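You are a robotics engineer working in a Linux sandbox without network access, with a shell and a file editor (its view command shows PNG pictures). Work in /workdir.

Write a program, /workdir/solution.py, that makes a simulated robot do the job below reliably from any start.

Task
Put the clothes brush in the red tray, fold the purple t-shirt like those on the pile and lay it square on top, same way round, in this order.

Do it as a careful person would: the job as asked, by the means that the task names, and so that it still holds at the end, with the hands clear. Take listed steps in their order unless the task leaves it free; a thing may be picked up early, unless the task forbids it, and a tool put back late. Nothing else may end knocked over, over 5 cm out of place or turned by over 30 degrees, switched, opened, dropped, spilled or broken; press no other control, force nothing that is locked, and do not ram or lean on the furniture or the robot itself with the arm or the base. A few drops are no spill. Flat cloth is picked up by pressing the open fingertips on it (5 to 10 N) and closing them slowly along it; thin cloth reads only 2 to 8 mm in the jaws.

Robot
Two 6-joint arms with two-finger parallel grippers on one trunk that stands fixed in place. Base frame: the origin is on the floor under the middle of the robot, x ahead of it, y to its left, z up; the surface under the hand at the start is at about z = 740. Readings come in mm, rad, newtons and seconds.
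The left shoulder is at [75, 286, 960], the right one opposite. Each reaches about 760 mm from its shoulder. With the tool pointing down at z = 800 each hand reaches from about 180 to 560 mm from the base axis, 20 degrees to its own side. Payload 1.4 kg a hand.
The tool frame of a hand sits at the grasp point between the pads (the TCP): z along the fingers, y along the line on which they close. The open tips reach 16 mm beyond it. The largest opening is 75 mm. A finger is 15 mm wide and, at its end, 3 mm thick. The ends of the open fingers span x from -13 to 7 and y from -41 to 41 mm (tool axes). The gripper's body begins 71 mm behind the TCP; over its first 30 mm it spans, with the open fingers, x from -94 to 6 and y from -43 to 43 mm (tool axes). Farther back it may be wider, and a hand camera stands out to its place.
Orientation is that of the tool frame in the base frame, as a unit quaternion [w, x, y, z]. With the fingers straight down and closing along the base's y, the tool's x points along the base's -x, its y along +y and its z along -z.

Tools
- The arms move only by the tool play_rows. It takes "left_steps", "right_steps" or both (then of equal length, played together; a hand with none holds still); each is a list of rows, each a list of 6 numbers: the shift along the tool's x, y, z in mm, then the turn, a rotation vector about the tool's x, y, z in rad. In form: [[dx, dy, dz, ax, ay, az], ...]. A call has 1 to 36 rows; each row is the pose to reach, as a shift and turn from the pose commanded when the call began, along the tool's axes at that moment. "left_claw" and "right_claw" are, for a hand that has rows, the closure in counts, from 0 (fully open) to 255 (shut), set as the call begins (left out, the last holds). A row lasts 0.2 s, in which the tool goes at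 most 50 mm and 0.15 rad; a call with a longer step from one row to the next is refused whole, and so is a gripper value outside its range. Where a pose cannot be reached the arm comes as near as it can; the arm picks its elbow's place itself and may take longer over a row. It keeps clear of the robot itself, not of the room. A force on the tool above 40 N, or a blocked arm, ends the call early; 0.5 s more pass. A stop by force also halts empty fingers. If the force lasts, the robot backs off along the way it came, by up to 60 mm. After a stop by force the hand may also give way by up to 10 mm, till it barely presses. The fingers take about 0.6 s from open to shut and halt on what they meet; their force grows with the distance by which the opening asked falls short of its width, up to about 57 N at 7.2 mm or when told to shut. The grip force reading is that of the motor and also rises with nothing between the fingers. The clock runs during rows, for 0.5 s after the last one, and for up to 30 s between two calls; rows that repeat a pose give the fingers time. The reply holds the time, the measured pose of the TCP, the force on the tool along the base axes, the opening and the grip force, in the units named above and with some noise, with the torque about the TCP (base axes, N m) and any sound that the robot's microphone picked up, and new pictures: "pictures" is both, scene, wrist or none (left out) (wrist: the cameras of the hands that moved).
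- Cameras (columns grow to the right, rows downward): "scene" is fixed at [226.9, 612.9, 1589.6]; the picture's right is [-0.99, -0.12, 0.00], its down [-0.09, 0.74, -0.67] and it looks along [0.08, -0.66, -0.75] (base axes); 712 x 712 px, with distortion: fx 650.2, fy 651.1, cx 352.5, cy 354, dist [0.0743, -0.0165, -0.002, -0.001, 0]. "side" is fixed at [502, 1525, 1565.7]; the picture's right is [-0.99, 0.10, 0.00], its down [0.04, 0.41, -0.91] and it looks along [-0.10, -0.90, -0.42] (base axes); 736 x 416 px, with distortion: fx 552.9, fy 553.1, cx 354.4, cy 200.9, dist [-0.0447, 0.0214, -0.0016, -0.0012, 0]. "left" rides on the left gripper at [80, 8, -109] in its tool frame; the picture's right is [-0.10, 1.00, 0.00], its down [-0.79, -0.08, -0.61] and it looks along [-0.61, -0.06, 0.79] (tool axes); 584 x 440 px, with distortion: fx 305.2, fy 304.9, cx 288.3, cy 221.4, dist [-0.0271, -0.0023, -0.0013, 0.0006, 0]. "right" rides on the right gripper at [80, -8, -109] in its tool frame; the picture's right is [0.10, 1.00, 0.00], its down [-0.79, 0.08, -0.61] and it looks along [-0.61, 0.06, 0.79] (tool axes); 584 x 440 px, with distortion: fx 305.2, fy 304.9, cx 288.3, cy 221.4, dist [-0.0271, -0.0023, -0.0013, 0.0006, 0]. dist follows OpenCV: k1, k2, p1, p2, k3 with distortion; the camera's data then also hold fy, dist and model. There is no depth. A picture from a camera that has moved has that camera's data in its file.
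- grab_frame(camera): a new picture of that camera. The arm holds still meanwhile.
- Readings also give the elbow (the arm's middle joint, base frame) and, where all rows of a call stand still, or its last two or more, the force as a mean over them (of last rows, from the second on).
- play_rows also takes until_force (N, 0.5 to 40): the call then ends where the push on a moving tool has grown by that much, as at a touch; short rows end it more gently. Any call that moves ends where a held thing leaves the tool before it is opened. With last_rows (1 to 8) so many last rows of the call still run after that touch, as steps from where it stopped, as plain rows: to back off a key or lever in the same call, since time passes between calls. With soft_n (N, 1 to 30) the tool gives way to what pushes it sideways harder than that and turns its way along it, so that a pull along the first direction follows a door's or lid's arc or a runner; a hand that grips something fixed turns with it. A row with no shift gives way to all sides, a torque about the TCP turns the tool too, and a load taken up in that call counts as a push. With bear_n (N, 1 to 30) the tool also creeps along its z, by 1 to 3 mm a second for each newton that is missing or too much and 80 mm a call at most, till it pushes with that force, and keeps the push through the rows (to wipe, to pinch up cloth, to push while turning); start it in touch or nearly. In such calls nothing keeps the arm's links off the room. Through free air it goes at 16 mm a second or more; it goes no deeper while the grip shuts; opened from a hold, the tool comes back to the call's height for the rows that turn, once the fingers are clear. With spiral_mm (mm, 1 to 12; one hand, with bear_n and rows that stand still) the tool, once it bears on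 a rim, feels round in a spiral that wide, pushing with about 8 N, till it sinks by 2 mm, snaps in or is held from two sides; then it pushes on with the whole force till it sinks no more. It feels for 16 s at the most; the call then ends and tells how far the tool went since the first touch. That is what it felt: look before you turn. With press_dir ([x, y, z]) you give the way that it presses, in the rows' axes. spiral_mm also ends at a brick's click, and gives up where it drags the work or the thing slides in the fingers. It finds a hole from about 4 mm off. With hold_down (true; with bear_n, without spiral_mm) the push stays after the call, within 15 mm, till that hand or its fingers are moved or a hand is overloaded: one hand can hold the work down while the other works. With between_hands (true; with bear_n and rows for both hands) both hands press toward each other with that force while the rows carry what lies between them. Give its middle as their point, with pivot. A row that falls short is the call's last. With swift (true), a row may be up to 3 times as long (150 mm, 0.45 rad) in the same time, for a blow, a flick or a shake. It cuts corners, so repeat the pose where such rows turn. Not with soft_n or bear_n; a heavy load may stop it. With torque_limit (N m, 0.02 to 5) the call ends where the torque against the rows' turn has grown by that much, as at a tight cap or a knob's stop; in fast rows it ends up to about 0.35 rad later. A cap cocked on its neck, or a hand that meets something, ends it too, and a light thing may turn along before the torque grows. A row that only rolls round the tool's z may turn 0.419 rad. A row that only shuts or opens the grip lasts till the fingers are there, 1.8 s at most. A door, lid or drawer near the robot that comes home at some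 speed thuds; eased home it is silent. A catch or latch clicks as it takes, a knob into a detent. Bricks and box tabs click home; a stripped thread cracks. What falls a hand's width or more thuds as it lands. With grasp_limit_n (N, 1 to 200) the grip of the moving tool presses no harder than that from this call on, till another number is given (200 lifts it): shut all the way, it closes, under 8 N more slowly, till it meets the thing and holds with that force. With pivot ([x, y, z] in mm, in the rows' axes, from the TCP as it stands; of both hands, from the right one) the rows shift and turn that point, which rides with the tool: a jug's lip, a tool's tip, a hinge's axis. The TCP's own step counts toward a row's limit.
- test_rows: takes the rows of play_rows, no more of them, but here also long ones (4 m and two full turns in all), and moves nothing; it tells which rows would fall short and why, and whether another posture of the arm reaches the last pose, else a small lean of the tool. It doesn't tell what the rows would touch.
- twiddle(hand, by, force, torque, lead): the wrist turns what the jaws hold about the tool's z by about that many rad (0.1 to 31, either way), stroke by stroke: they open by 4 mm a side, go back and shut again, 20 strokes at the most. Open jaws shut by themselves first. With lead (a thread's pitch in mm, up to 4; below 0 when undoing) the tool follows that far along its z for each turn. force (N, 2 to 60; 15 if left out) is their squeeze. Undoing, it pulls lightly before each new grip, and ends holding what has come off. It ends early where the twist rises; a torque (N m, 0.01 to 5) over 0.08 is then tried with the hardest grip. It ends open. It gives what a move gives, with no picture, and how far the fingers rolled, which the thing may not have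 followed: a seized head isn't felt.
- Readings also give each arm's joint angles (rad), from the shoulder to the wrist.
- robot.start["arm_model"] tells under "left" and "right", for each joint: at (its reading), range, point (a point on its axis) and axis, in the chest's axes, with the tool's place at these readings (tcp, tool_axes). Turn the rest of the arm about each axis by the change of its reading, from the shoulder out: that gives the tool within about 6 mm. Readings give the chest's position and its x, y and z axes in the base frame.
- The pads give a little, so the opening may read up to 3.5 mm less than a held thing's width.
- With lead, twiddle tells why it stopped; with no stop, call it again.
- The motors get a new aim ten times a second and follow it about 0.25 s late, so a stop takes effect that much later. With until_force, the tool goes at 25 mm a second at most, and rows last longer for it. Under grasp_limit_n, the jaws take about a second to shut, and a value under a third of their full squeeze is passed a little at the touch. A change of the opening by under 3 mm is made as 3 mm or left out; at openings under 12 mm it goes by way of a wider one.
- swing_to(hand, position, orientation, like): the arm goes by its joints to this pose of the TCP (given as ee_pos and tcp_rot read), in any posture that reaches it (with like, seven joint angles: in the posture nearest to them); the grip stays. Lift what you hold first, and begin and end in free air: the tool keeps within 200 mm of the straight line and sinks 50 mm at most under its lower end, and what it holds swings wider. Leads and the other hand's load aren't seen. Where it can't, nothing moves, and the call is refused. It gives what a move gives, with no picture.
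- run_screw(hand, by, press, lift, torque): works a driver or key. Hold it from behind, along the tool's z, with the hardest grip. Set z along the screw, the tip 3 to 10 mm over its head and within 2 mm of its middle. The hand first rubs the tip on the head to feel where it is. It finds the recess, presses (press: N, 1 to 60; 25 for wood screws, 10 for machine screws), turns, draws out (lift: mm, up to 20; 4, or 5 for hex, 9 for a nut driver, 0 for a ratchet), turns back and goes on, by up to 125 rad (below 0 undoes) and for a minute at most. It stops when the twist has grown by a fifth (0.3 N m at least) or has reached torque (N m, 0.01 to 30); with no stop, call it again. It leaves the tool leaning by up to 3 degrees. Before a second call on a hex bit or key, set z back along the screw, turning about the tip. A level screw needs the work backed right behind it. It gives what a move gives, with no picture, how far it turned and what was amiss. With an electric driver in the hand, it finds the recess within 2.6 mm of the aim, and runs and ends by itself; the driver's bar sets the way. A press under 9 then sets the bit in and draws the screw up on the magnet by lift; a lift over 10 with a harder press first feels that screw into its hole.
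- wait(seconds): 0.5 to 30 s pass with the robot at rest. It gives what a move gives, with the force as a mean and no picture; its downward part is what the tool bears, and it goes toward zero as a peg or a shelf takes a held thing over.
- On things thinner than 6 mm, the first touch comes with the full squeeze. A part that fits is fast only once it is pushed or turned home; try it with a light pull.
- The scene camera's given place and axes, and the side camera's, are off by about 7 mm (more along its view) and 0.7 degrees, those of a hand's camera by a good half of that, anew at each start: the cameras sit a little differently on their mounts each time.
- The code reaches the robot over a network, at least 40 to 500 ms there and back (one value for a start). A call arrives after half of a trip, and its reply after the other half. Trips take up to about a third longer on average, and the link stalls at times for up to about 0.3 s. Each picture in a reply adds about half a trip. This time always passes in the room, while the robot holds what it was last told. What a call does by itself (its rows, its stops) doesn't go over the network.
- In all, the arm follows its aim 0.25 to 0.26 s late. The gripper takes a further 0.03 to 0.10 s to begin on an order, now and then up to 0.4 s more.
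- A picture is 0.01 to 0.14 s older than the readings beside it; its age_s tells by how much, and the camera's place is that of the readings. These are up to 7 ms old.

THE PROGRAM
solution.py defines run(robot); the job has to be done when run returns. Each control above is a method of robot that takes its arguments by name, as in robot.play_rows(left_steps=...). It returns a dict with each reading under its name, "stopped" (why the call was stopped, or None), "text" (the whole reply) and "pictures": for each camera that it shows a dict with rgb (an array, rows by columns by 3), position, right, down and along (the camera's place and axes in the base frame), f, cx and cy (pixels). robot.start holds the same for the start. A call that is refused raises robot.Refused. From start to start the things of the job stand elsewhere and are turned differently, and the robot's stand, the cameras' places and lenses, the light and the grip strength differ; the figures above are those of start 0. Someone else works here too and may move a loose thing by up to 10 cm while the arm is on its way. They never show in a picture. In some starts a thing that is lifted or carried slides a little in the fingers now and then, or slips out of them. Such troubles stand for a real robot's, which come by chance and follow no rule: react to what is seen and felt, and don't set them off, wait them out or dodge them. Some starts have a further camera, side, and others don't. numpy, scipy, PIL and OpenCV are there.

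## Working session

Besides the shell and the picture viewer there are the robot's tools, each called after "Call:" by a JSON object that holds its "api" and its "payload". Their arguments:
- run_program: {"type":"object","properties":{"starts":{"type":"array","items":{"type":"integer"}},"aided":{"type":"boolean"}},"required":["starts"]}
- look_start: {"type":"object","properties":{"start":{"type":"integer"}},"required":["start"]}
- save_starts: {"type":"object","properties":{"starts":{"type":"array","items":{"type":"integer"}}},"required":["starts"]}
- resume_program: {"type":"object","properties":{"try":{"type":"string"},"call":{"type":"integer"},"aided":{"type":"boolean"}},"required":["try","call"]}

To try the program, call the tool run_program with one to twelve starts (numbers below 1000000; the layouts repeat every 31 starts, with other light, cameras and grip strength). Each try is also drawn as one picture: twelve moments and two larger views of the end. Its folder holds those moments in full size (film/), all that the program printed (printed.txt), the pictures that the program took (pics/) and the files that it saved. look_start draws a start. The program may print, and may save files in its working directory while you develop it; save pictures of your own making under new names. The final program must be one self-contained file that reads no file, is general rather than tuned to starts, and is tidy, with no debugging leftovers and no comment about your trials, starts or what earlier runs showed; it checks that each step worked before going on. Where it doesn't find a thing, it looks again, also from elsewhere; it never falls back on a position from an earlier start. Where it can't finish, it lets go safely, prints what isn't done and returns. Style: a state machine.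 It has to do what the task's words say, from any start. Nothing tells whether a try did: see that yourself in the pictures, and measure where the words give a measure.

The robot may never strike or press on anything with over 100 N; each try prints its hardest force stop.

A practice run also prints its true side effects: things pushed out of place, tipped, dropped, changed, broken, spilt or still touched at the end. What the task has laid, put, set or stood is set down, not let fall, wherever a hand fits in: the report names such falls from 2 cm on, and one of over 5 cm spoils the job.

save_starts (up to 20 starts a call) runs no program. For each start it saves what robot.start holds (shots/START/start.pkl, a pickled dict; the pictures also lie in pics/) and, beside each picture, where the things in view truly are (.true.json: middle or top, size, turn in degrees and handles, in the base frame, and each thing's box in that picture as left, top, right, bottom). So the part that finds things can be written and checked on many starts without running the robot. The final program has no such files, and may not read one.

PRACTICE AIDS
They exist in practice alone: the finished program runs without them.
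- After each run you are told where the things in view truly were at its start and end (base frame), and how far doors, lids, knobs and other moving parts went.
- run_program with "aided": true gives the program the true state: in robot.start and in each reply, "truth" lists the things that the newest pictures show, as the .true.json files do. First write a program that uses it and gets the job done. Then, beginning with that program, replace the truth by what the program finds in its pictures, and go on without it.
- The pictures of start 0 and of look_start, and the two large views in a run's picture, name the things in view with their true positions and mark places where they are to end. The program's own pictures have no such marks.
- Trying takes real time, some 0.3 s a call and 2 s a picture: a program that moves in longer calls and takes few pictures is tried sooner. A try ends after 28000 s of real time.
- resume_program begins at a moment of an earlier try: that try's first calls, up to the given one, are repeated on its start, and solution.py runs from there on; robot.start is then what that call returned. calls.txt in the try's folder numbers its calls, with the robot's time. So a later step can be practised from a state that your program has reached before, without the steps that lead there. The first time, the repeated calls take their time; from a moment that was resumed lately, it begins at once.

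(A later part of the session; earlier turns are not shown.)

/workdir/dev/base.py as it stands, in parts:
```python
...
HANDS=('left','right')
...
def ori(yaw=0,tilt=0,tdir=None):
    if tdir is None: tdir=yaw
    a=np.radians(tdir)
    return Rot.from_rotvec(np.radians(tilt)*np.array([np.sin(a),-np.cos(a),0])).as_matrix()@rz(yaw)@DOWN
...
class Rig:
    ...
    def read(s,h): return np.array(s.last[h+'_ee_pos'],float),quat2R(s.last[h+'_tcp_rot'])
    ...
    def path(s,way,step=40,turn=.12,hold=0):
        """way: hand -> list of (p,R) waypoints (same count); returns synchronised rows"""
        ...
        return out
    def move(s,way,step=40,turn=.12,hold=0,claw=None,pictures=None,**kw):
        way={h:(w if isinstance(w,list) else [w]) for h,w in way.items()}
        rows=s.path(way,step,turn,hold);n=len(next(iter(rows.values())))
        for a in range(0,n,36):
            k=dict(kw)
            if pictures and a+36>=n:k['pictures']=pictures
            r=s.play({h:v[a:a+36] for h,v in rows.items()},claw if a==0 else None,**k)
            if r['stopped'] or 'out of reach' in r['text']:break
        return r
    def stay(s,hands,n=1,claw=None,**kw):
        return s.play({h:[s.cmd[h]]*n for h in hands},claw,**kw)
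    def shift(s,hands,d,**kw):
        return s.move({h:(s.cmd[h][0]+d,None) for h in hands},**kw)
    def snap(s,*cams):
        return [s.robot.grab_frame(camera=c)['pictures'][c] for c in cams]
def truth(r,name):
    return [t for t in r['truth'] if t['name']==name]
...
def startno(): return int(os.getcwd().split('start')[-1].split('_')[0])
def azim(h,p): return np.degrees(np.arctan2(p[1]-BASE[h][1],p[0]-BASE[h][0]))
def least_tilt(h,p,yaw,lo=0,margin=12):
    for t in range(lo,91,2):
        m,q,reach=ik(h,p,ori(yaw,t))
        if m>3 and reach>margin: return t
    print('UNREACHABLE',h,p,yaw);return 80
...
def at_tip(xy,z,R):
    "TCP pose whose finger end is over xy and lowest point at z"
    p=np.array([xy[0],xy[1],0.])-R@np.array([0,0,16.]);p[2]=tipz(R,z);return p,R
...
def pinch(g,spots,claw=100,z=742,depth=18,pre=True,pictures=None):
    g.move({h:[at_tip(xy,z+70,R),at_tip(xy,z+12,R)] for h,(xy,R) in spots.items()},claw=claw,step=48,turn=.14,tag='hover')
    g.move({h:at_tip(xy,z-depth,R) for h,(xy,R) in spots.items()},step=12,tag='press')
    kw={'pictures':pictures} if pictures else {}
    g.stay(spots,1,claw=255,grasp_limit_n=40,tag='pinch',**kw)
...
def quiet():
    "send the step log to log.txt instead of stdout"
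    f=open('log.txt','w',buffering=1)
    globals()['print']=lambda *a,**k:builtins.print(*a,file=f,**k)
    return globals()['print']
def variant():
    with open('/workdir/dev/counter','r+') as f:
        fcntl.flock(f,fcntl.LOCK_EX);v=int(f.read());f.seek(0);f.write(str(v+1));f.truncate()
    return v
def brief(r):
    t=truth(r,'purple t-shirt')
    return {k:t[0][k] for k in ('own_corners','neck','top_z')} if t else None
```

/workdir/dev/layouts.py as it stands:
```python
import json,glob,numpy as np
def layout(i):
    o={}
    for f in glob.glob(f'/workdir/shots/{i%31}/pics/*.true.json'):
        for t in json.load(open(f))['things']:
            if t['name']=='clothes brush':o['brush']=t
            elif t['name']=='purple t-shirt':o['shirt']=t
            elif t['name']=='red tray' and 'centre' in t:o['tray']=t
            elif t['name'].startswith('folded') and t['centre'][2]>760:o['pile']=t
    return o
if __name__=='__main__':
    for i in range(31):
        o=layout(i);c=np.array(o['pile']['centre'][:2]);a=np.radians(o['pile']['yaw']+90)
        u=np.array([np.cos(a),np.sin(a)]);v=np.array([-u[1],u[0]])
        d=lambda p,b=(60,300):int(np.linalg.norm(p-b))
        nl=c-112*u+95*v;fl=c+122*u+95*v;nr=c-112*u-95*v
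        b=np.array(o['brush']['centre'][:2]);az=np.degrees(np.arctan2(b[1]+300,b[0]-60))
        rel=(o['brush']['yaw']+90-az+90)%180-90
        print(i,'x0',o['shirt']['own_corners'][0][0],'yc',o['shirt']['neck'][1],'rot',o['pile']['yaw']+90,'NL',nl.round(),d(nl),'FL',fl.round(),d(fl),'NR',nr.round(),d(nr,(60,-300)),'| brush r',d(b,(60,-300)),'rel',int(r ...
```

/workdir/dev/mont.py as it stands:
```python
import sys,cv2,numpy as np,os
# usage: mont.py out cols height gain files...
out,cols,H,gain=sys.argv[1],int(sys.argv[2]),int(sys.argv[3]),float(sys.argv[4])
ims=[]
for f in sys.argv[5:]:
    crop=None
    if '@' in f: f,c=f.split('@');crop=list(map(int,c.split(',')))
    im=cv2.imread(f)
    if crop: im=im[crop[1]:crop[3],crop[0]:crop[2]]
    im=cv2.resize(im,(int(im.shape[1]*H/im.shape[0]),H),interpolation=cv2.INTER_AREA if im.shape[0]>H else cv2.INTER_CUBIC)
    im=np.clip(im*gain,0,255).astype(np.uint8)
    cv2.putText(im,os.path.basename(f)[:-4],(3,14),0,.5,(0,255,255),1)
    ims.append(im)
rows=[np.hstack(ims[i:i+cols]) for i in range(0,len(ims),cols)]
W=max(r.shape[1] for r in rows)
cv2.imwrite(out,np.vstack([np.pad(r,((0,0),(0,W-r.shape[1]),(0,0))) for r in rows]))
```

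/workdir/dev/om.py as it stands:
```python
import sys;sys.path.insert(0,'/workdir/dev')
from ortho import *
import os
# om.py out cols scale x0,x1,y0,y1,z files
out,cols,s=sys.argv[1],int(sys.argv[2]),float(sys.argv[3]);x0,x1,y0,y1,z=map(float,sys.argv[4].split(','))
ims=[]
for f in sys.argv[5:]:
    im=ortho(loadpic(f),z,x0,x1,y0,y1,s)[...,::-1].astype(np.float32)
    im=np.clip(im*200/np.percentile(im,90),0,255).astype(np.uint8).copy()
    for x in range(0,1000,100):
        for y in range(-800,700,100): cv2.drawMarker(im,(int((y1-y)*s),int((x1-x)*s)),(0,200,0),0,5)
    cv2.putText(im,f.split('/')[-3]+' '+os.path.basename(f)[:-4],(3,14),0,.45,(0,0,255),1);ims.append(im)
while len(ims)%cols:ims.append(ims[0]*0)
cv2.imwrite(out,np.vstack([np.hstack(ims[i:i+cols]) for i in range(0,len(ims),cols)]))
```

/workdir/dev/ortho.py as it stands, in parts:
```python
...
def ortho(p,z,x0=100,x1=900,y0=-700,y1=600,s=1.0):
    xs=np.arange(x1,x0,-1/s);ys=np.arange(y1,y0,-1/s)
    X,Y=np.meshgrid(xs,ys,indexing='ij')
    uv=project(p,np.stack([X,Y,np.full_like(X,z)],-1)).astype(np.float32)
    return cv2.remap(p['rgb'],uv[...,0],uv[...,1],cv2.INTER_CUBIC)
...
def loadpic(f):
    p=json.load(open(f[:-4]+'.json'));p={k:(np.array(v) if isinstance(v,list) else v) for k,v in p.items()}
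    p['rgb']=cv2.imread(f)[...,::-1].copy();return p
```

```bash
cd /workdir; cat > dev/last.sh <<'EOF'
#!/bin/bash
# last.sh run cam [k]: k-th last picture of that camera for each start of a run, in start order
k=${3:-1}
for d in $(ls -d /workdir/runs/$1_start* | sort -t t -k3 -n); do ls $d/pics/*_$2.png | tail -n $k | head -1; done
EOF
chmod +x dev/last.sh; python dev/om.py view/a.png 4 0.55 150,750,-370,290,742 $(dev/last.sh 009 scene); grep -h "real=" runs/009_start0/log.txt runs/009_start341/log.txt; for d in runs/009_*; do stat -c '%y %n' $d/solution.py $d/film.png | cut -c12-19,36- | tr '\n' ' '; echo; done; cat runs/009_start248/log.txt
```

```text
[1] pre t=2.1 real=2.5 stop=None
[2] hover t=4.6 real=2.9 stop=None
[3] press t=6.0 real=11.7 stop=None
[4] pinch t=8.8 real=55.4 stop=None
[5] up t=11.9 real=49.4 stop=None
[6] down t=13.5 real=13.5 stop=None
[7] down2 t=19.8 real=61.8 stop=None
[8] open t=21.3 real=12.3 stop=None
[9]  t=22.6 real=7.4 stop=None
[10]  t=25.6 real=6.2 stop=None
[1] pre t=2.0 real=2.1 stop=None
[2] hover t=4.1 real=2.2 stop=None
[3] press t=5.6 real=11.4 stop=None
[4] pinch t=8.3 real=62.6 stop=None
[5] up t=12.6 real=75.0 stop=None
[6] down t=16.8 real=45.6 stop=None
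[7] open t=18.5 real=15.7 stop=None
[8]  t=19.7 real=6.6 stop=None
[9]  t=22.4 real=4.1 stop=None
20:58:52 runs/009_start0/solution.py 00:00:00 runs/009_start0/film.png 
20:58:13 runs/009_start124/solution.py 00:00:00 runs/009_start124/film.png 
20:58:48 runs/009_start155/solution.py 00:00:00 runs/009_start155/film.png 
20:58:15 runs/009_start186/solution.py 00:00:00 runs/009_start186/film.png 
20:58:13 runs/009_start217/solution.py 00:00:00 runs/009_start217/film.png 
20:58:15 runs/009_start248/solution.py 00:00:00 runs/009_start248/film.png 
20:58:14 runs/009_start279/solution.py 00:00:00 runs/009_start279/film.png 
20:58:50 runs/009_start31/solution.py 00:00:00 runs/009_start31/film.png 
20:58:50 runs/009_start310/solution.py 00:00:00 runs/009_start310/film.png 
20:58:15 runs/009_start341/solution.py 00:00:00 runs/009_start341/film.png 
20:58:50 runs/009_start62/solution.py 00:00:00 runs/009_start62/film.png 
20:58:44 runs/009_start93/solution.py 00:00:00 runs/009_start93/film.png 
[1] pre t=2.0 real=2.2 stop=None
    left pos [427.3 251.2 929.1] err [-2.7  1.2 -0.9] rot [0.2 0.3 0.2] F [-3.9  0.6 -1.4] w 75.1 0.1
    right pos [ 426.6 -250.6  929.3] err [-3.4 -0.6 -0.7] rot [0.1 0.5 0.5] F [-4.  -0.9 -1.5] w 75.1 0.1
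[2] hover t=4.4 real=2.7 stop=None
    left pos [636.4  66.7 775.8] err [0.7 0.8 5. ] rot [ 0.1 -0.3  0.6] F [-2.3  2.1  1.2] w 46.1 0.0
    right pos [ 639.8 -146.3  776.3] err [ 2.8 -2.1  5. ] rot [ 0.1 -0.5 -0.5] F [ 7.3  2.1 -0.8] w 46.1 0.1
[3] press t=5.6 real=8.9 stop=None
    left pos [642.5  64.5 756.9] err [ 6.8 -1.4 16.1] rot [-0.5 -1.7  0.6] F [-4.   1.4  2.8] w 46.1 0.0
    right pos [ 643.2 -143.8  755.6] err [ 6.2  0.4 14.3] rot [ 0.4 -1.6 -0.2] F [-5.  -1.3  2.9] w 46.1 0.0
[4] pinch t=8.4 real=47.3 stop=None
    left pos [643.4  59.  757.2] err [ 7.7 -6.9 16.4] rot [-1.4 -2.3 -0.3] F [1.3 0.1 3.1] w 3.4 35.9
    right pos [ 645.2 -140.6  755.2] err [ 8.2  3.6 13.9] rot [ 1.  -1.8  0.3] F [-4.8 -0.8  2. ] w 2.0 32.9
UNREACHABLE left [ 705.           62.         1177.22222222] -22.130745719951186
UNREACHABLE left [ 725.           62.         1242.22222222] -22.130745719951186
UNREACHABLE right [ 725.         -142.         1242.22222222] 15.10866259802491
[5] up t=11.7 real=57.6 stop=None
    left pos [ 688.3   65.4 1178.3] err [-22.1  -2.5 -59.6] rot [-0.6 -0.8 -0.5] F [-2.4 -0.2  0.7] w 3.4 35.8
    right pos [ 699.  -140.3 1192.4] err [-10.8   5.8 -45.5] rot [ 0.6 -0.6  0.6] F [-2.9 -0.4 -2. ] w 2.0 32.8
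    > left hand out of reach, approached as far as the arm can: row 13 (row 13: the arm is stretched; short by 35.0 mm and 0.0 rad)
UNREACHABLE left [ 695.           62.         1212.22222222] -22.130745719951186
[6] down t=12.7 real=13.6 stop=None
    left pos [ 687.3   65.9 1174.2] err [453.5   3.9 404.2] rot [-30.6 -73.9  -0.1] F [-0.6 -0.8 -0.2] w 3.4 35.8
    right pos [ 689.8 -143.2 1208.9] err [456.   -1.2 438.9] rot [ 23.1 -83.6   0.4] F [5.6 1.7 2.4] w 2.0 32.9
    > left hand out of reach, approached as far as the arm can: row 1 (row 1: the arm is stretched; short by 13.0 mm and 0.0 rad)
[7] open t=13.9 real=27.0 stop=None
    left pos [ 688.7   67.2 1168.5] err [ 1.4  1.3 -5.7] rot [0.3 0.6 0.2] F [ 0.5 -0.7  0.3] w 45.4 0.0
    right pos [ 689.9 -145.9 1208.5] err [ 0.1 -2.7 -0.4] rot [ 0.  -0.2 -0.5] F [-4.8 -0.1 -2.1] w 45.4 0.1
[8]  t=14.9 real=10.4 stop=None
    left pos [ 687.    68.1 1174.2] err [-10.3   2.2 -90. ] rot [ 0.1 -0.   0.1] F [ 1.9 -0.8  1.5] w 45.4 0.0
    right pos [ 693.4 -146.1 1231.5] err [ -6.4  -2.9 -67.4] rot [-0.2  0.5 -0.6] F [-2.4 -0.4 -0.8] w 45.4 0.0
    > left hand out of reach, approached as far as the arm can: row 1 (row 1: the arm is stretched; short by 29.0 mm and 0.0 rad)
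[9]  t=18.5 real=9.7 stop=None
    left pos [ 198.9  557.5 1000.6] err [-1.1 -2.5  0.6] rot [ 0.3 -0.3  0.3] F [-1.8 -2.6 -2.9] w 45.4 0.2
    right pos [ 202.7 -557.9 1000.3] err [2.7 2.1 0.3] rot [ 0.1 -1.8 -0.2] F [0.7 1.  0.5] w 45.4 0.1
[{'name': 'purple t-shirt', 'centre': [701.0, -46.0, 775.0], 'corners': [[655.0, -181.0, 743.0], [759.0, -169.0, 753.0], [725.0, 94.0, 770.0], [664.0, 123.0, 745.0]], 'top_z': 849.0, 'own_corners': [[644.0, 70.0, 743.0], [695.0, -195.0, 741.0], [745.0, -181.0, 741.0], [733.0, 52.0, 744.0]], 'lies_open': 0.18, 'neck': [703.0, -62.0, 799.0]}]
```

View /workdir/view/a.png

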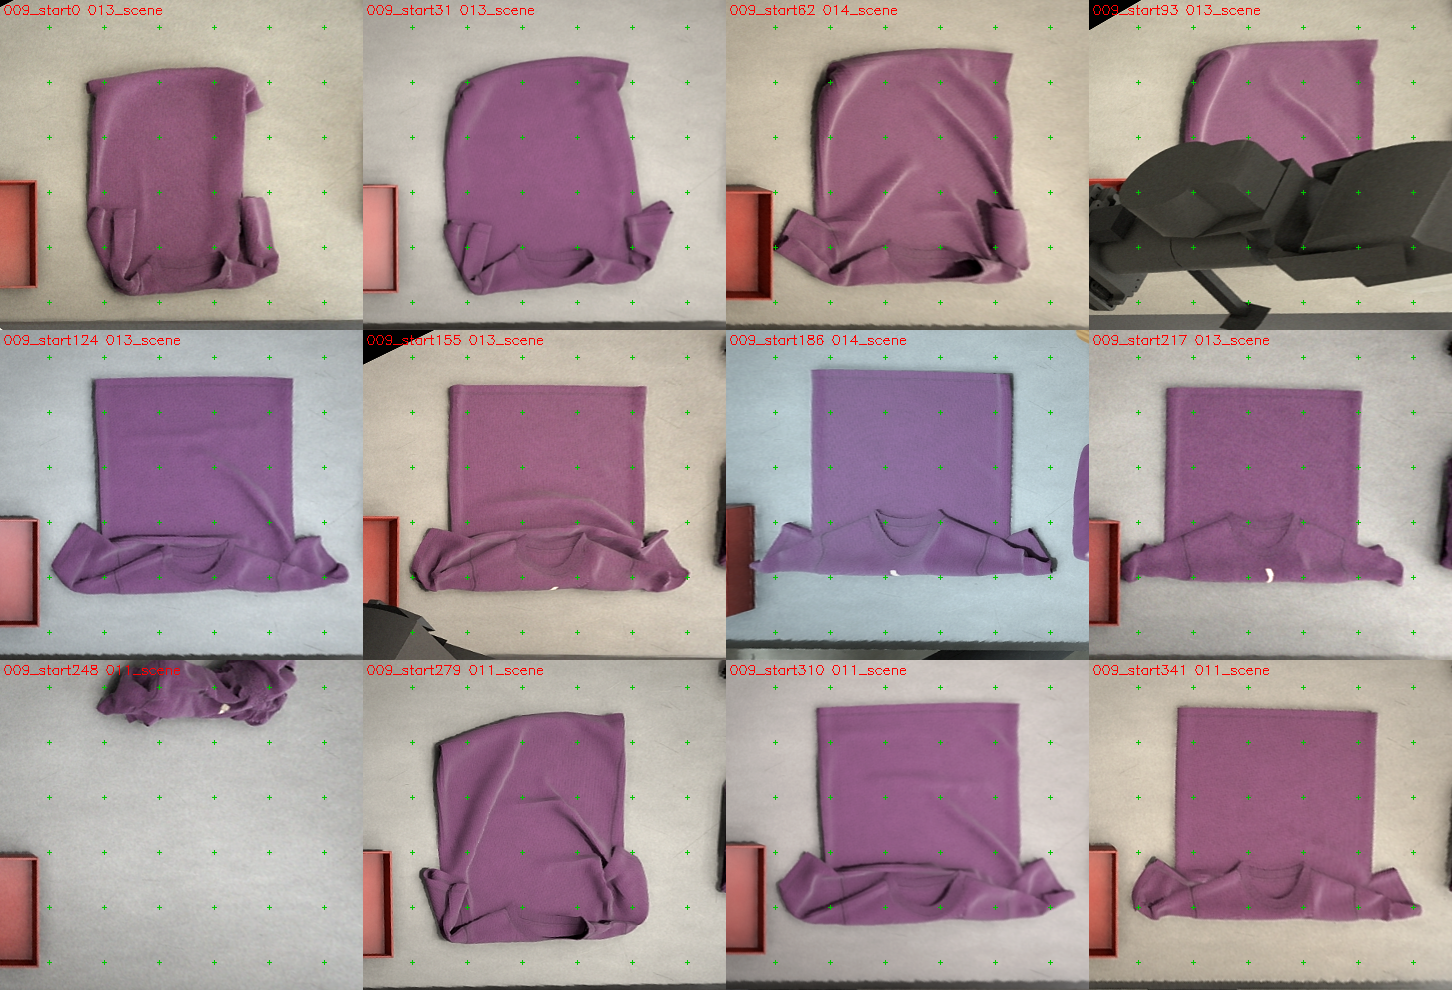

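```bash
cd /workdir; ls runs/005_start0/pics/*.png | xargs -n1 basename | tr '\n' ' '
```

```text
000_left.png 000_right.png 000_scene.png 000_side.png 006_scene.png 007_side.png 012_scene.png 018_scene.png 019_side.png 024_scene.png 029_left.png 029_right.png 029_scene.png 030_left.png 030_right.png 030_scene.png 031_side.png 032_left.png 032_right.png 032_scene.png 036_scene.png 
```

```bash
cd /workdir; P=runs/005_start0/pics; python dev/mont.py view/a.png 4 370 1.5 $P/006_scene.png@60,150,480,570 $P/007_side.png@230,80,480,330 $P/012_scene.png@60,200,480,620 $P/018_scene.png@60,150,480,570 $P/024_scene.png@60,200,480,620 $P/030_scene.png@0,150,420,570 $P/031_side.png@200,60,450,310 $P/032_scene.png@100,200,480,580 $P/030_left.png $P/030_right.png $P/029_right.png
```

```text
(no output)
```

View /workdir/view/a.png

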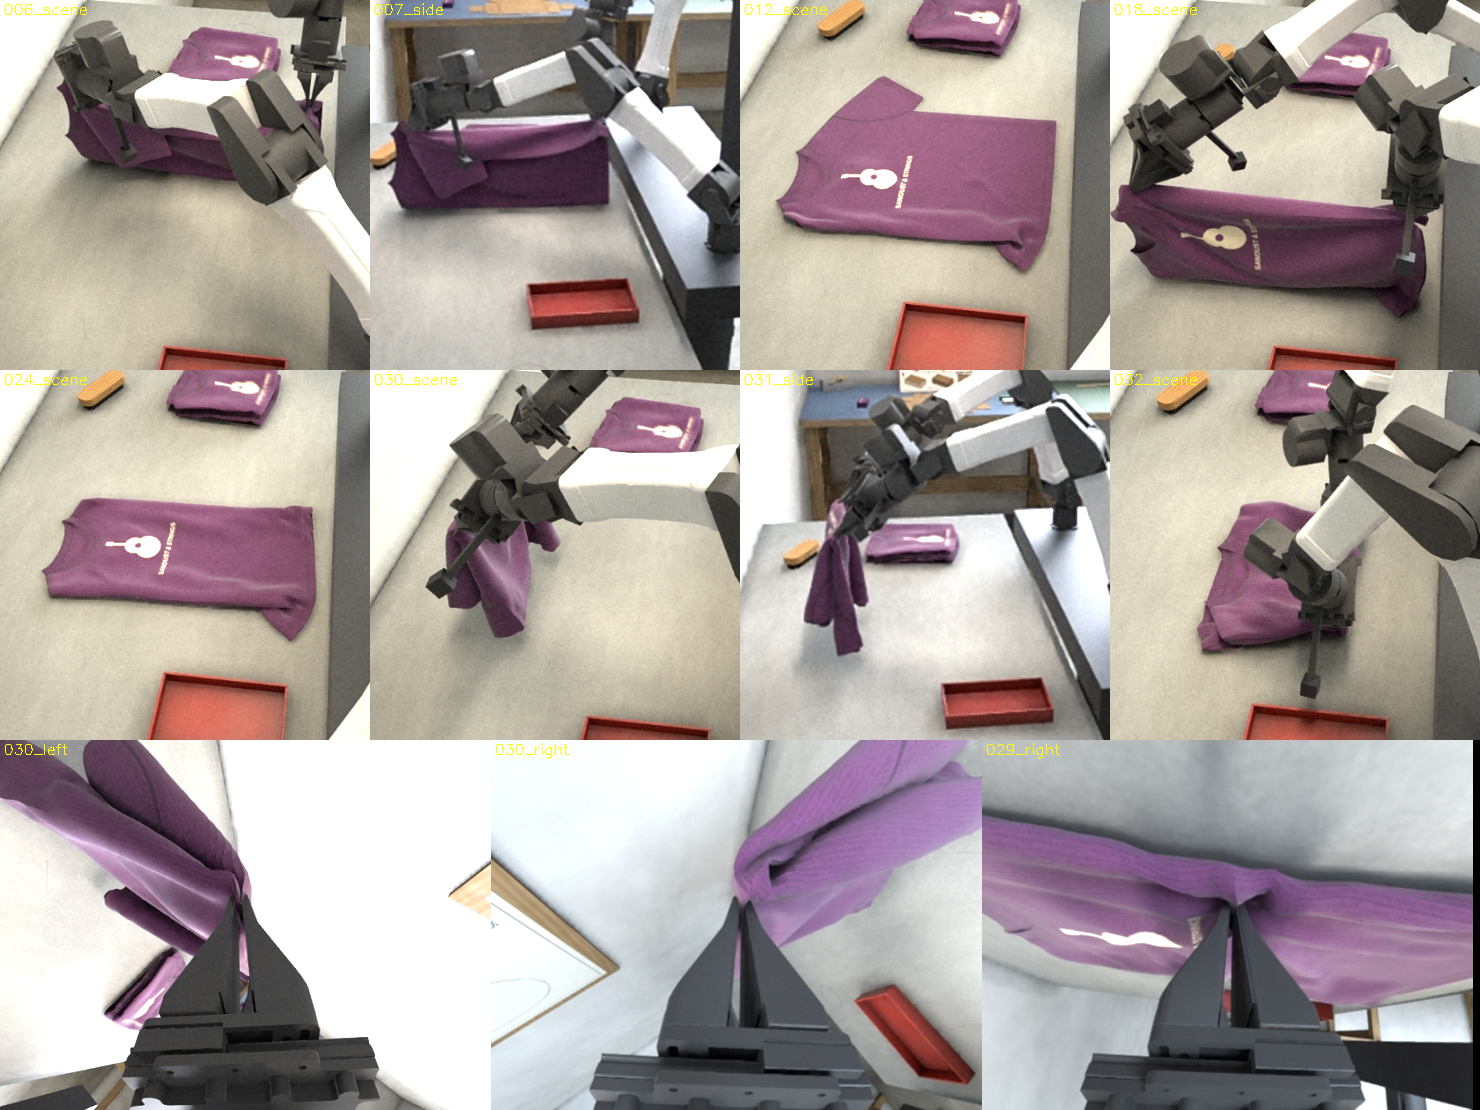

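```bash
cd /workdir; for d in runs/00[678]_*; do stat -c '%y %n' $d/solution.py $d/log.txt| cut -c12-19,36- | tr '\n' ' '; echo; done; grep -A2 "pinch" runs/005_start0/printed.txt runs/006_start0/log.txt runs/007_start0/log.txt| cut -c1-220; cat dev/ortho.py; python dev/layouts.py
```

```text
20:31:43 runs/006_start0/solution.py 20:41:58 runs/006_start0/log.txt 
20:42:41 runs/007_start0/solution.py 20:46:32 runs/007_start0/log.txt 
20:47:22 runs/008_start0/solution.py 20:49:51 runs/008_start0/log.txt 
runs/005_start0/printed.txt:[4] pinch t=10.1 real=30.0 stop=None
runs/005_start0/printed.txt-    left pos [640.5  63.7 757.2] err [10.6 -7.  16.3] rot [-1.5 -2.5 -0.7] F [-2.1  1.1  2.7] w 3.1 35.6
runs/005_start0/printed.txt-    right pos [226.2  80.3 760. ] err [ 6.4 20.1 18.5] rot [ 4.  -1.4  0.3] F [ 0.6 -0.6  5.8] w 2.9 35.7
--
runs/005_start0/printed.txt:[13] pinch t=36.7 real=25.0 stop=None
runs/005_start0/printed.txt-    right pos [638.6 -94.2 755.6] err [ 8.   6.7 14.4] rot [ 1.1 -2.1  0.1] F [4.4 0.4 2.2] w 2.6 35.2
runs/005_start0/printed.txt-    left pos [ 229.8 -104.8  757.6] err [ 10.  -13.6  16.1] rot [-3.9 -2.7 -0.2] F [0.4 0.9 6.3] w 3.8 36.8
--
runs/005_start0/printed.txt:[22] pinch t=61.8 real=27.6 stop=None
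runs/005_start0/printed.txt-    left pos [435.8  97.  757. ] err [ 6.8 -5.5 11.6] rot [-1.8 -1.3 -0.5] F [-1.   0.1  5.4] w 4.8 35.0
runs/005_start0/printed.txt-    right pos [434.5 -80.2 758.7] err [ 5.5  8.3 13.3] rot [ 1.5 -1.4  0.2] F [-2.5 -1.2  5.8] w 3.4 35.9
--
runs/006_start0/log.txt:[4] pinch t=88.2 real=31.1 stop=None
runs/006_start0/log.txt-    right pos [ 418.2 -104.3  761.4] err [ 8.2  7.7 18.4] rot [ 2.9 -0.5 -0.9] F [0.2 1.4 5.9] w 7.4 44.3
runs/006_start0/log.txt-[5]  t=91.7 real=45.3 stop=None
--
runs/007_start0/log.txt:[4] pinch t=90.2 real=31.6 stop=None
runs/007_start0/log.txt-    right pos [326.    1.7 761. ] err [11.   1.7 18. ] rot [ 0.8 -1.  -0.6] F [-1.  -0.8  5.9] w 6.0 34.1
runs/007_start0/log.txt-[5]  t=92.1 real=22.0 stop=None
import pickle,json,numpy as np,cv2,sys
def project(p,P):
    d=np.asarray(P,float)-np.asarray(p['position'])
    z=d@np.asarray(p['along']);x=d@np.asarray(p['right'])/z;y=d@np.asarray(p['down'])/z
    k1,k2,p1,p2,k3=p['dist'];r2=x*x+y*y;k=1+k1*r2+k2*r2*r2+k3*r2**3
    xd=x*k+2*p1*x*y+p2*(r2+2*x*x);yd=y*k+p1*(r2+2*y*y)+2*p2*x*y
    return np.stack([p['f']*xd+p['cx'],p['fy']*yd+p['cy']],-1)
def ortho(p,z,x0=100,x1=900,y0=-700,y1=600,s=1.0):
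    xs=np.arange(x1,x0,-1/s);ys=np.arange(y1,y0,-1/s)
    X,Y=np.meshgrid(xs,ys,indexing='ij')
    uv=project(p,np.stack([X,Y,np.full_like(X,z)],-1)).astype(np.float32)
    return cv2.remap(p['rgb'],uv[...,0],uv[...,1],cv2.INTER_CUBIC)
def rays(p,uv):
    uv=np.asarray(uv,np.float64).reshape(-1,1,2)
    K=np.array([[p['f'],0,p['cx']],[0,p['fy'],p['cy']],[0,0,1]])
    n=cv2.undistortPoints(uv,K,np.asarray(p['dist'],float)).reshape(-1,2)
    d=n[:,:1]*p['right']+n[:,1:]*p['down']+np.asarray(p['along'])
    return d/np.linalg.norm(d,axis=1)[:,None]
def tri(obs):
    A=np.zeros((3,3));b=np.zeros(3)
    for p,uv in obs:
        d=rays(p,uv)[0];M=np.eye(3)-np.outer(d,d);A+=M;b+=M@p['position']
    return np.linalg.solve(A,b)
def loadpic(f):
    p=json.load(open(f[:-4]+'.json'));p={k:(np.array(v) if isinstance(v,list) else v) for k,v in p.items()}
    p['rgb']=cv2.imread(f)[...,::-1].copy();return p
0 x0 184.0 yc -40.0 rot -6.0 NL [ 327. -371.] 721 FL [ 559. -395.] 855 NR [ 307. -560.] 358 | brush r 665 rel 74
1 x0 184.0 yc 110.0 rot -17.0 NL [ 277. -177.] 524 FL [ 500. -246.] 701 NR [ 221. -359.] 171 | brush r 566 rel 37
2 x0 184.0 yc -40.0 rot 0.0 NL [ 236. -367.] 689 FL [ 470. -367.] 782 NR [ 236. -557.] 311 | brush r 567 rel 74
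3 x0 184.0 yc -40.0 rot -2.0 NL [ 233. -374.] 696 FL [ 467. -382.] 794 NR [ 227. -564.] 312 | brush r 527 rel 55
4 x0 184.0 yc -40.0 rot 0.0 NL [ 224. -365.] 684 FL [ 458. -365.] 775 NR [ 224. -555.] 303 | brush r 679 rel -29
5 x0 184.0 yc 110.0 rot 10.0 NL [ 268. -225.] 564 FL [ 499. -184.] 653 NR [ 301. -412.] 265 | brush r 651 rel -17
6 x0 184.0 yc -40.0 rot -9.0 NL [ 254. -309.] 638 FL [ 485. -345.] 772 NR [ 225. -496.] 256 | brush r 679 rel 54
7 x0 184.0 yc 60.0 rot 2.0 NL [ 244. -258.] 587 FL [ 478. -250.] 690 NR [ 250. -448.] 241 | brush r 655 rel -62
8 x0 234.0 yc 60.0 rot 14.0 NL [ 320. -309.] 662 FL [ 547. -252.] 736 NR [ 366. -493.] 362 | brush r 665 rel 6
9 x0 184.0 yc 110.0 rot 10.0 NL [ 214. -249.] 570 FL [ 445. -208.] 637 NR [ 247. -436.] 231 | brush r 679 rel -22
10 x0 184.0 yc 10.0 rot 0.0 NL [ 213. -298.] 617 FL [ 447. -298.] 712 NR [ 213. -488.] 242 | brush r 605 rel -16
11 x0 234.0 yc 60.0 rot -3.0 NL [ 282. -273.] 614 FL [ 516. -286.] 742 NR [ 272. -463.] 267 | brush r 587 rel -8
12 x0 184.0 yc -40.0 rot 17.0 NL [ 225. -416.] 734 FL [ 449. -347.] 755 NR [ 281. -598.] 370 | brush r 549 rel 35
13 x0 184.0 yc -40.0 rot -9.0 NL [ 259. -304.] 635 FL [ 490. -340.] 771 NR [ 230. -491.] 255 | brush r 582 rel -2
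14 x0 184.0 yc 60.0 rot 2.0 NL [ 270. -283.] 619 FL [ 504. -275.] 726 NR [ 276. -473.] 276 | brush r 640 rel 36
15 x0 234.0 yc 60.0 rot 5.0 NL [ 269. -233.] 572 FL [ 502. -213.] 677 NR [ 286. -422.] 256 | brush r 598 rel -5
16 x0 184.0 yc 10.0 rot 5.0 NL [ 216. -311.] 630 FL [ 449. -291.] 707 NR [ 233. -500.] 264 | brush r 650 rel -58
17 x0 184.0 yc 10.0 rot -10.0 NL [ 257. -321.] 651 FL [ 488. -362.] 787 NR [ 224. -508.] 265 | brush r 583 rel -49
18 x0 184.0 yc 10.0 rot -2.0 NL [ 276. -330.] 666 FL [ 510. -338.] 781 NR [ 270. -520.] 303 | brush r 636 rel -6
19 x0 184.0 yc 60.0 rot 5.0 NL [ 286. -266.] 609 FL [ 519. -246.] 713 NR [ 303. -455.] 288 | brush r 557 rel 57
20 x0 234.0 yc 60.0 rot 8.0 NL [ 300. -289.] 635 FL [ 532. -256.] 729 NR [ 326. -477.] 319 | brush r 581 rel -54
21 x0 184.0 yc 10.0 rot 3.0 NL [ 206. -317.] 634 FL [ 440. -305.] 714 NR [ 216. -507.] 259 | brush r 590 rel 26
22 x0 234.0 yc 60.0 rot -3.0 NL [ 270. -250.] 589 FL [ 504. -263.] 716 NR [ 260. -440.] 244 | brush r 634 rel 88
23 x0 184.0 yc 10.0 rot 9.0 NL [ 210. -288.] 606 FL [ 441. -251.] 669 NR [ 239. -475.] 250 | brush r 566 rel 55
24 x0 234.0 yc 110.0 rot -9.0 NL [ 282. -166.] 515 FL [ 513. -202.] 676 NR [ 253. -353.] 199 | brush r 614 rel 78
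25 x0 184.0 yc -40.0 rot -26.0 NL [ 291. -344.] 683 FL [ 501. -446.] 866 NR [ 208. -514.] 260 | brush r 700 rel -86
26 x0 184.0 yc -40.0 rot 4.0 NL [ 206. -371.] 686 FL [ 439. -355.] 756 NR [ 219. -561.] 305 | brush r 649 rel -45
27 x0 184.0 yc 110.0 rot -2.0 NL [ 259. -222.] 558 FL [ 493. -230.] 684 NR [ 253. -412.] 222 | brush r 630 rel -55
28 x0 184.0 yc 10.0 rot -1.0 NL [ 200. -253.] 570 FL [ 434. -257.] 670 NR [ 196. -443.] 197 | brush r 578 rel -25
29 x0 184.0 yc 10.0 rot 8.0 NL [ 200. -341.] 655 FL [ 432. -308.] 712 NR [ 226. -529.] 282 | brush r 523 rel 82
30 x0 184.0 yc -90.0 rot 16.0 NL [ 277. -456.] 786 FL [ 502. -391.] 820 NR [ 330. -638.] 432 | brush r 621 rel 50
```

```bash
cd /workdir; cat > dev/see.py <<'EOF'
import numpy as np,cv2
from ortho import project,ortho,rays,loadpic
from scipy import ndimage as ndi
def purple(rgb):
    L=np.log(cv2.GaussianBlur(rgb.astype(np.float32),(0,0),.7)+6)
    m=(L[...,0]+L[...,2])/2-L[...,1];rb=L[...,0]-L[...,2]
    lit=L.mean(2)>np.log(70)
    m=m-np.median(m[lit]);rb=rb-np.median(rb[lit])
    return m*(rb<.15+1.1*m)*(rb<.75)
X0,X1,Y0,Y1=100,900,-750,600
def topview(pic,img,z):
    q=dict(pic);q['rgb']=img.astype(np.float32);return ortho(q,z,X0,X1,Y0,Y1,1)
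def blob(pic,z,near):
    m=topview(pic,purple(pic['rgb']),z)>.2
    m=cv2.morphologyEx(m.astype(np.uint8),cv2.MORPH_OPEN,np.ones((3,3),np.uint8))
    cs,_=cv2.findContours(m,cv2.RETR_EXTERNAL,cv2.CHAIN_APPROX_NONE)
    cs=[c for c in cs if cv2.contourArea(c)>8000]
    c=max(cs,key=lambda c:cv2.pointPolygonTest(c,(float(Y1-near[1]),float(X1-near[0])),True))[:,0]
    return np.c_[X1-c[:,1],Y1-c[:,0]].astype(float)
def span(c,x,w=12):
    "right and left y of the outline near x"
    y=c[abs(c[:,0]-x)<w,1];m=(y.min()+y.max())/2
    return np.median(y[y<m]),np.median(y[y>m])
def ends(c,y,w=15):
    x=c[abs(c[:,1]-y)<w,0];m=(x.min()+x.max())/2
    return np.median(x[x<m]),np.median(x[x>m])
EOF
cat > /tmp/t.py <<'EOF'
import sys;sys.path.insert(0,'/workdir/dev')
from see import *
from layouts import layout
import glob
for i in range(0,31,3):
    p=loadpic(glob.glob(f'/workdir/shots/{i}/pics/*scene.png')[0]);o=layout(i)['shirt']
    c=blob(p,743,o['centre']);print(i,c.min(0),c.max(0),o['own_corners'][0][0],o['neck'][1],len(c))
EOF
python /tmp/t.py
cat > solution.py <<'EOF'
import sys,os
sys.path.insert(0,'/workdir/dev')
from base import *
import see
S={'left':1,'right':-1}
rx=lambda a:Rot.from_euler('x',a,degrees=True).as_matrix()
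ry=lambda a:Rot.from_euler('y',-a,degrees=True).as_matrix()
def park(g,**kw):
    return g.move({h:([120,S[h]*570,950],ori(S[h]*70,10)) for h in HANDS},step=49,turn=.149,**kw)
def look(g,z,near):
    r=park(g,pictures='scene');g.snap('side')
    c=see.blob(r['pictures']['scene'],z,near)+g.off
    log(brief(r))
    return c
def side(g,s,x0,y,b,P):
    far,near=('left','right') if s>0 else ('right','left')
    H=P['H'];pf=np.array([x0+P['uf'],y]);pn=np.array([x0+P['un'],y])
    def Rf(xy,z,lo=0):
        yaw=azim(far,xy)
        return ori(yaw,least_tilt(far,np.r_[xy,z+14],yaw,lo,18))
    Rn=ori(s*P['yaw'],-10,0)
    g.move({far:([430,s*270,930],ori(0,20)),near:([270,-s*130,900],ori(s*20,0))},step=49,turn=.149,tag='pre')
    pinch(g,{far:(pf,Rf(pf,742)),near:(pn,Rn)},100)
    def way(pts):
        w={far:[],near:[]}
        for v,z in pts:
            f=pf+[0,s*v];n=pn+[0,s*v]
            w[far].append(at_tip(f,742+z,Rf(f,742+z,36)));w[near].append(at_tip(n,742+z,rx(s*min(40,z*.5))@Rn))
        return w
    g.move(way([(-5,25),(-.4*H,.5*H),(-H+P['in'],H)]),step=35,hold=1,tag='up',pictures='scene')
    g.move(way([(b-100,90),(b-30,22),(b,6)]),step=25,tag='down')
    g.stay(HANDS,1,claw=100,tag='open')
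    g.move({h:[(g.cmd[h][0]+[0,0,60],None),w] for h,w in {far:([400,s*400,950],ori(s*20,20)),near:([260,-s*250,930],ori(0,0))}.items()},step=49,turn=.149,tag='away')
def edge(g,spots,roll,deep=40):
    "spots: hand -> (x, y of the edge, side, pitch)"
    def pose(x,y,s,pitch,dv,z):
        R=ry(pitch)@rx(-s*roll)@ori(0)
        low=R@np.array([0,s*33.,16.])
        return np.array([x,y+s*dv,z])-low,R
    g.move({h:[pose(*a,28,812),pose(*a,28,755)] for h,a in spots.items()},claw=30,step=49,turn=.149,tag='hover')
    g.move({h:pose(*a,28,726) for h,a in spots.items()},step=12,tag='press')
    if roll:
        g.move({h:pose(*a,-8,730) for h,a in spots.items()},step=12,tag='wedge',pictures='wrist')
        g.move({h:(g.cmd[h][0]+[0,0,-33*np.sin(np.radians(roll))*k],None) for h in spots for k in [1]},step=33*np.sin(np.radians(roll))/3+.1,hold=1,claw=255,grasp_limit_n=40,tag='pinch',pictures='wrist')
    else: g.stay(spots,1,claw=255,grasp_limit_n=40,tag='pinch',pictures='wrist')
def middle(g,c,x0,P):
    x=x0+250;yr,yl=see.span(c,x);H=280;roll=P['roll']
    g.move({h:([400,S[h]*280,930],ori(0,10)) for h in HANDS},step=49,turn=.149,tag='pre')
    edge(g,{'left':(x,yl,1,0),'right':(x,yr,-1,0)},roll)
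    p0={h:g.read(h)[0] for h in HANDS};R0={h:g.cmd[h][1] for h in HANDS}
    def way(pts): return {h:[at_tip(p0[h][:2]+[u,-S[h]*roll*.2],742+z,ry(a)@R0[h]) for u,z,a in pts] for h in HANDS}
    g.move(way([(0,30,0),(50,150,20),(110,H,45)]),step=35,hold=2,tag='up',pictures='both')
    g.snap('side')
    g.move(way([(90,H-30,40),(-105,40,0),(-140,12,0)]),step=25,tag='down')
    g.stay(HANDS,1,claw=100,tag='open')
    g.move({h:[(g.cmd[h][0]+[0,S[h]*25,60],None),([300,S[h]*400,950],ori(0,10))] for h in HANDS},step=49,turn=.149,tag='away')
def slay(g,c,x0,P):
    x=x0+448;yr,yl=see.span(c,x-10);roll=0
    g.move({h:([430,S[h]*250,930],ori(0,20)) for h in HANDS},step=49,turn=.149,tag='pre')
    edge(g,{'left':(x,yl,1,36),'right':(x,yr,-1,36)},roll)
    p0={h:g.read(h)[0] for h in HANDS}
    def way(pts): return {h:[at_tip((u,p0[h][1]),742+z,ori(0,a)) for u,z,a in pts] for h in HANDS}
    g.move(way([(x,30,38),(x-20,200,50),(590,470,80)]),step=45,hold=2,tag='up',pictures='scene')
    g.snap('side')
    g.move(way([(560,440,75),(300,205,30)]),step=28,tag='down',pictures='scene');g.snap('side')
    g.move(way([(390,170,25),(470,90,20),(500,25,20)]),step=25,tag='over')
    g.stay(HANDS,1,claw=100,tag='open')
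    g.move({h:[(g.cmd[h][0]+[0,S[h]*25,60],None),([350,S[h]*400,950],ori(0,10))] for h in HANDS},step=49,turn=.149,tag='away')
def slide(g,c,pile):
    H='right';lo,hi=np.percentile(c,2,axis=0),np.percentile(c,98,axis=0);mid=(lo+hi)/2
    xn,xf=see.ends(c,mid[1],70);x=(xn+xf)/2;yr,yl=see.span(c,x,60);log('packet',xn,xf,yr,yl)
    g.move({H:([350,-280,930],ori(0,0))},step=49,turn=.149)
    edge(g,{H:(x,yr,-1,0)},0)
    a=pile['yaw']+90;R=ori(a);u=np.array([np.cos(np.radians(a)),np.sin(np.radians(a))]);v=np.array([-u[1],u[0]])
    p=np.array(pile['centre'][:2]);p0=g.read(H)[0];w=(yl-yr)/2-8
    pts=[((p0[0],p0[1]-8,785),ori(0)),((*(p+v*130),825),R),((*p,825),R),((*(p-v*(w-20)),805),R),((*(p-v*w),790),R)]
    g.move({H:[at_tip(q[:2],q[2],R) for q,R in pts]},step=25,tag='slide')
    g.stay([H],1,claw=60)
    g.shift([H],[0,0,70])
    g.move({H:(np.r_[p-u*60,1040],ori(a,42))},step=49,turn=.149,pictures='both');g.snap('side')
def run(robot):
    global log
    log=quiet();g=Rig(robot);V=startno()//31%12
    t=truth(robot.start,'purple t-shirt')[0]
    pile=max(truth(robot.start,'folded purple t-shirt'),key=lambda t:t['centre'][2])
    x0=t['own_corners'][0][0];yc=t['neck'][1]
    g.off=0;c=look(g,743,(x0+250,yc));g.off=np.array([x0-see.ends(c,yc,100)[0],yc-np.mean(see.span(c,x0+150,100))]);log('off',g.off)
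    P=dict(H=200,uf=458,un=[20,32][V%2],yaw=[10,25][V//2%2],v=92,roll=[0,35,0][V//4]);P['in']=[10,10,30,30][V%4];log(P)
    side(g,1,x0,yc+P['v'],25,P)
    c=look(g,745,(x0+250,yc));yr=see.span(c,x0+150,100)[0]
    side(g,-1,x0,yr+182-P['v'],10,P)
    c=look(g,748,(x0+250,yc));log('widths',[np.diff(see.span(c,x0+u))[0] for u in (30,120,245,350,440)])
    (middle if V<8 else slay)(g,c,x0,P)
    c=look(g,756,(420,yc))
    slide(g,c,pile);log(brief(g.last))
EOF
```

```text
0 [ 193. -324.] [690. 236.] 184.0 -40.0 2130
3 [ 180. -304.] [681. 246.] 184.0 -40.0 1768
6 [ 183. -324.] [679. 235.] 184.0 -40.0 1963
9 [ 196. -182.] [686. 377.] 184.0 110.0 1882
12 [ 190. -287.] [681. 253.] 184.0 -40.0 1790
15 [ 222. -233.] [727. 333.] 234.0 60.0 2232
18 [ 190. -256.] [681. 293.] 184.0 10.0 1832
21 [ 177. -273.] [680. 289.] 184.0 10.0 1769
24 [ 226. -169.] [727. 395.] 234.0 110.0 1792
27 [ 181. -183.] [689. 387.] 184.0 110.0 2349
30 [ 186. -386.] [685. 180.] 184.0 -90.0 1786
```

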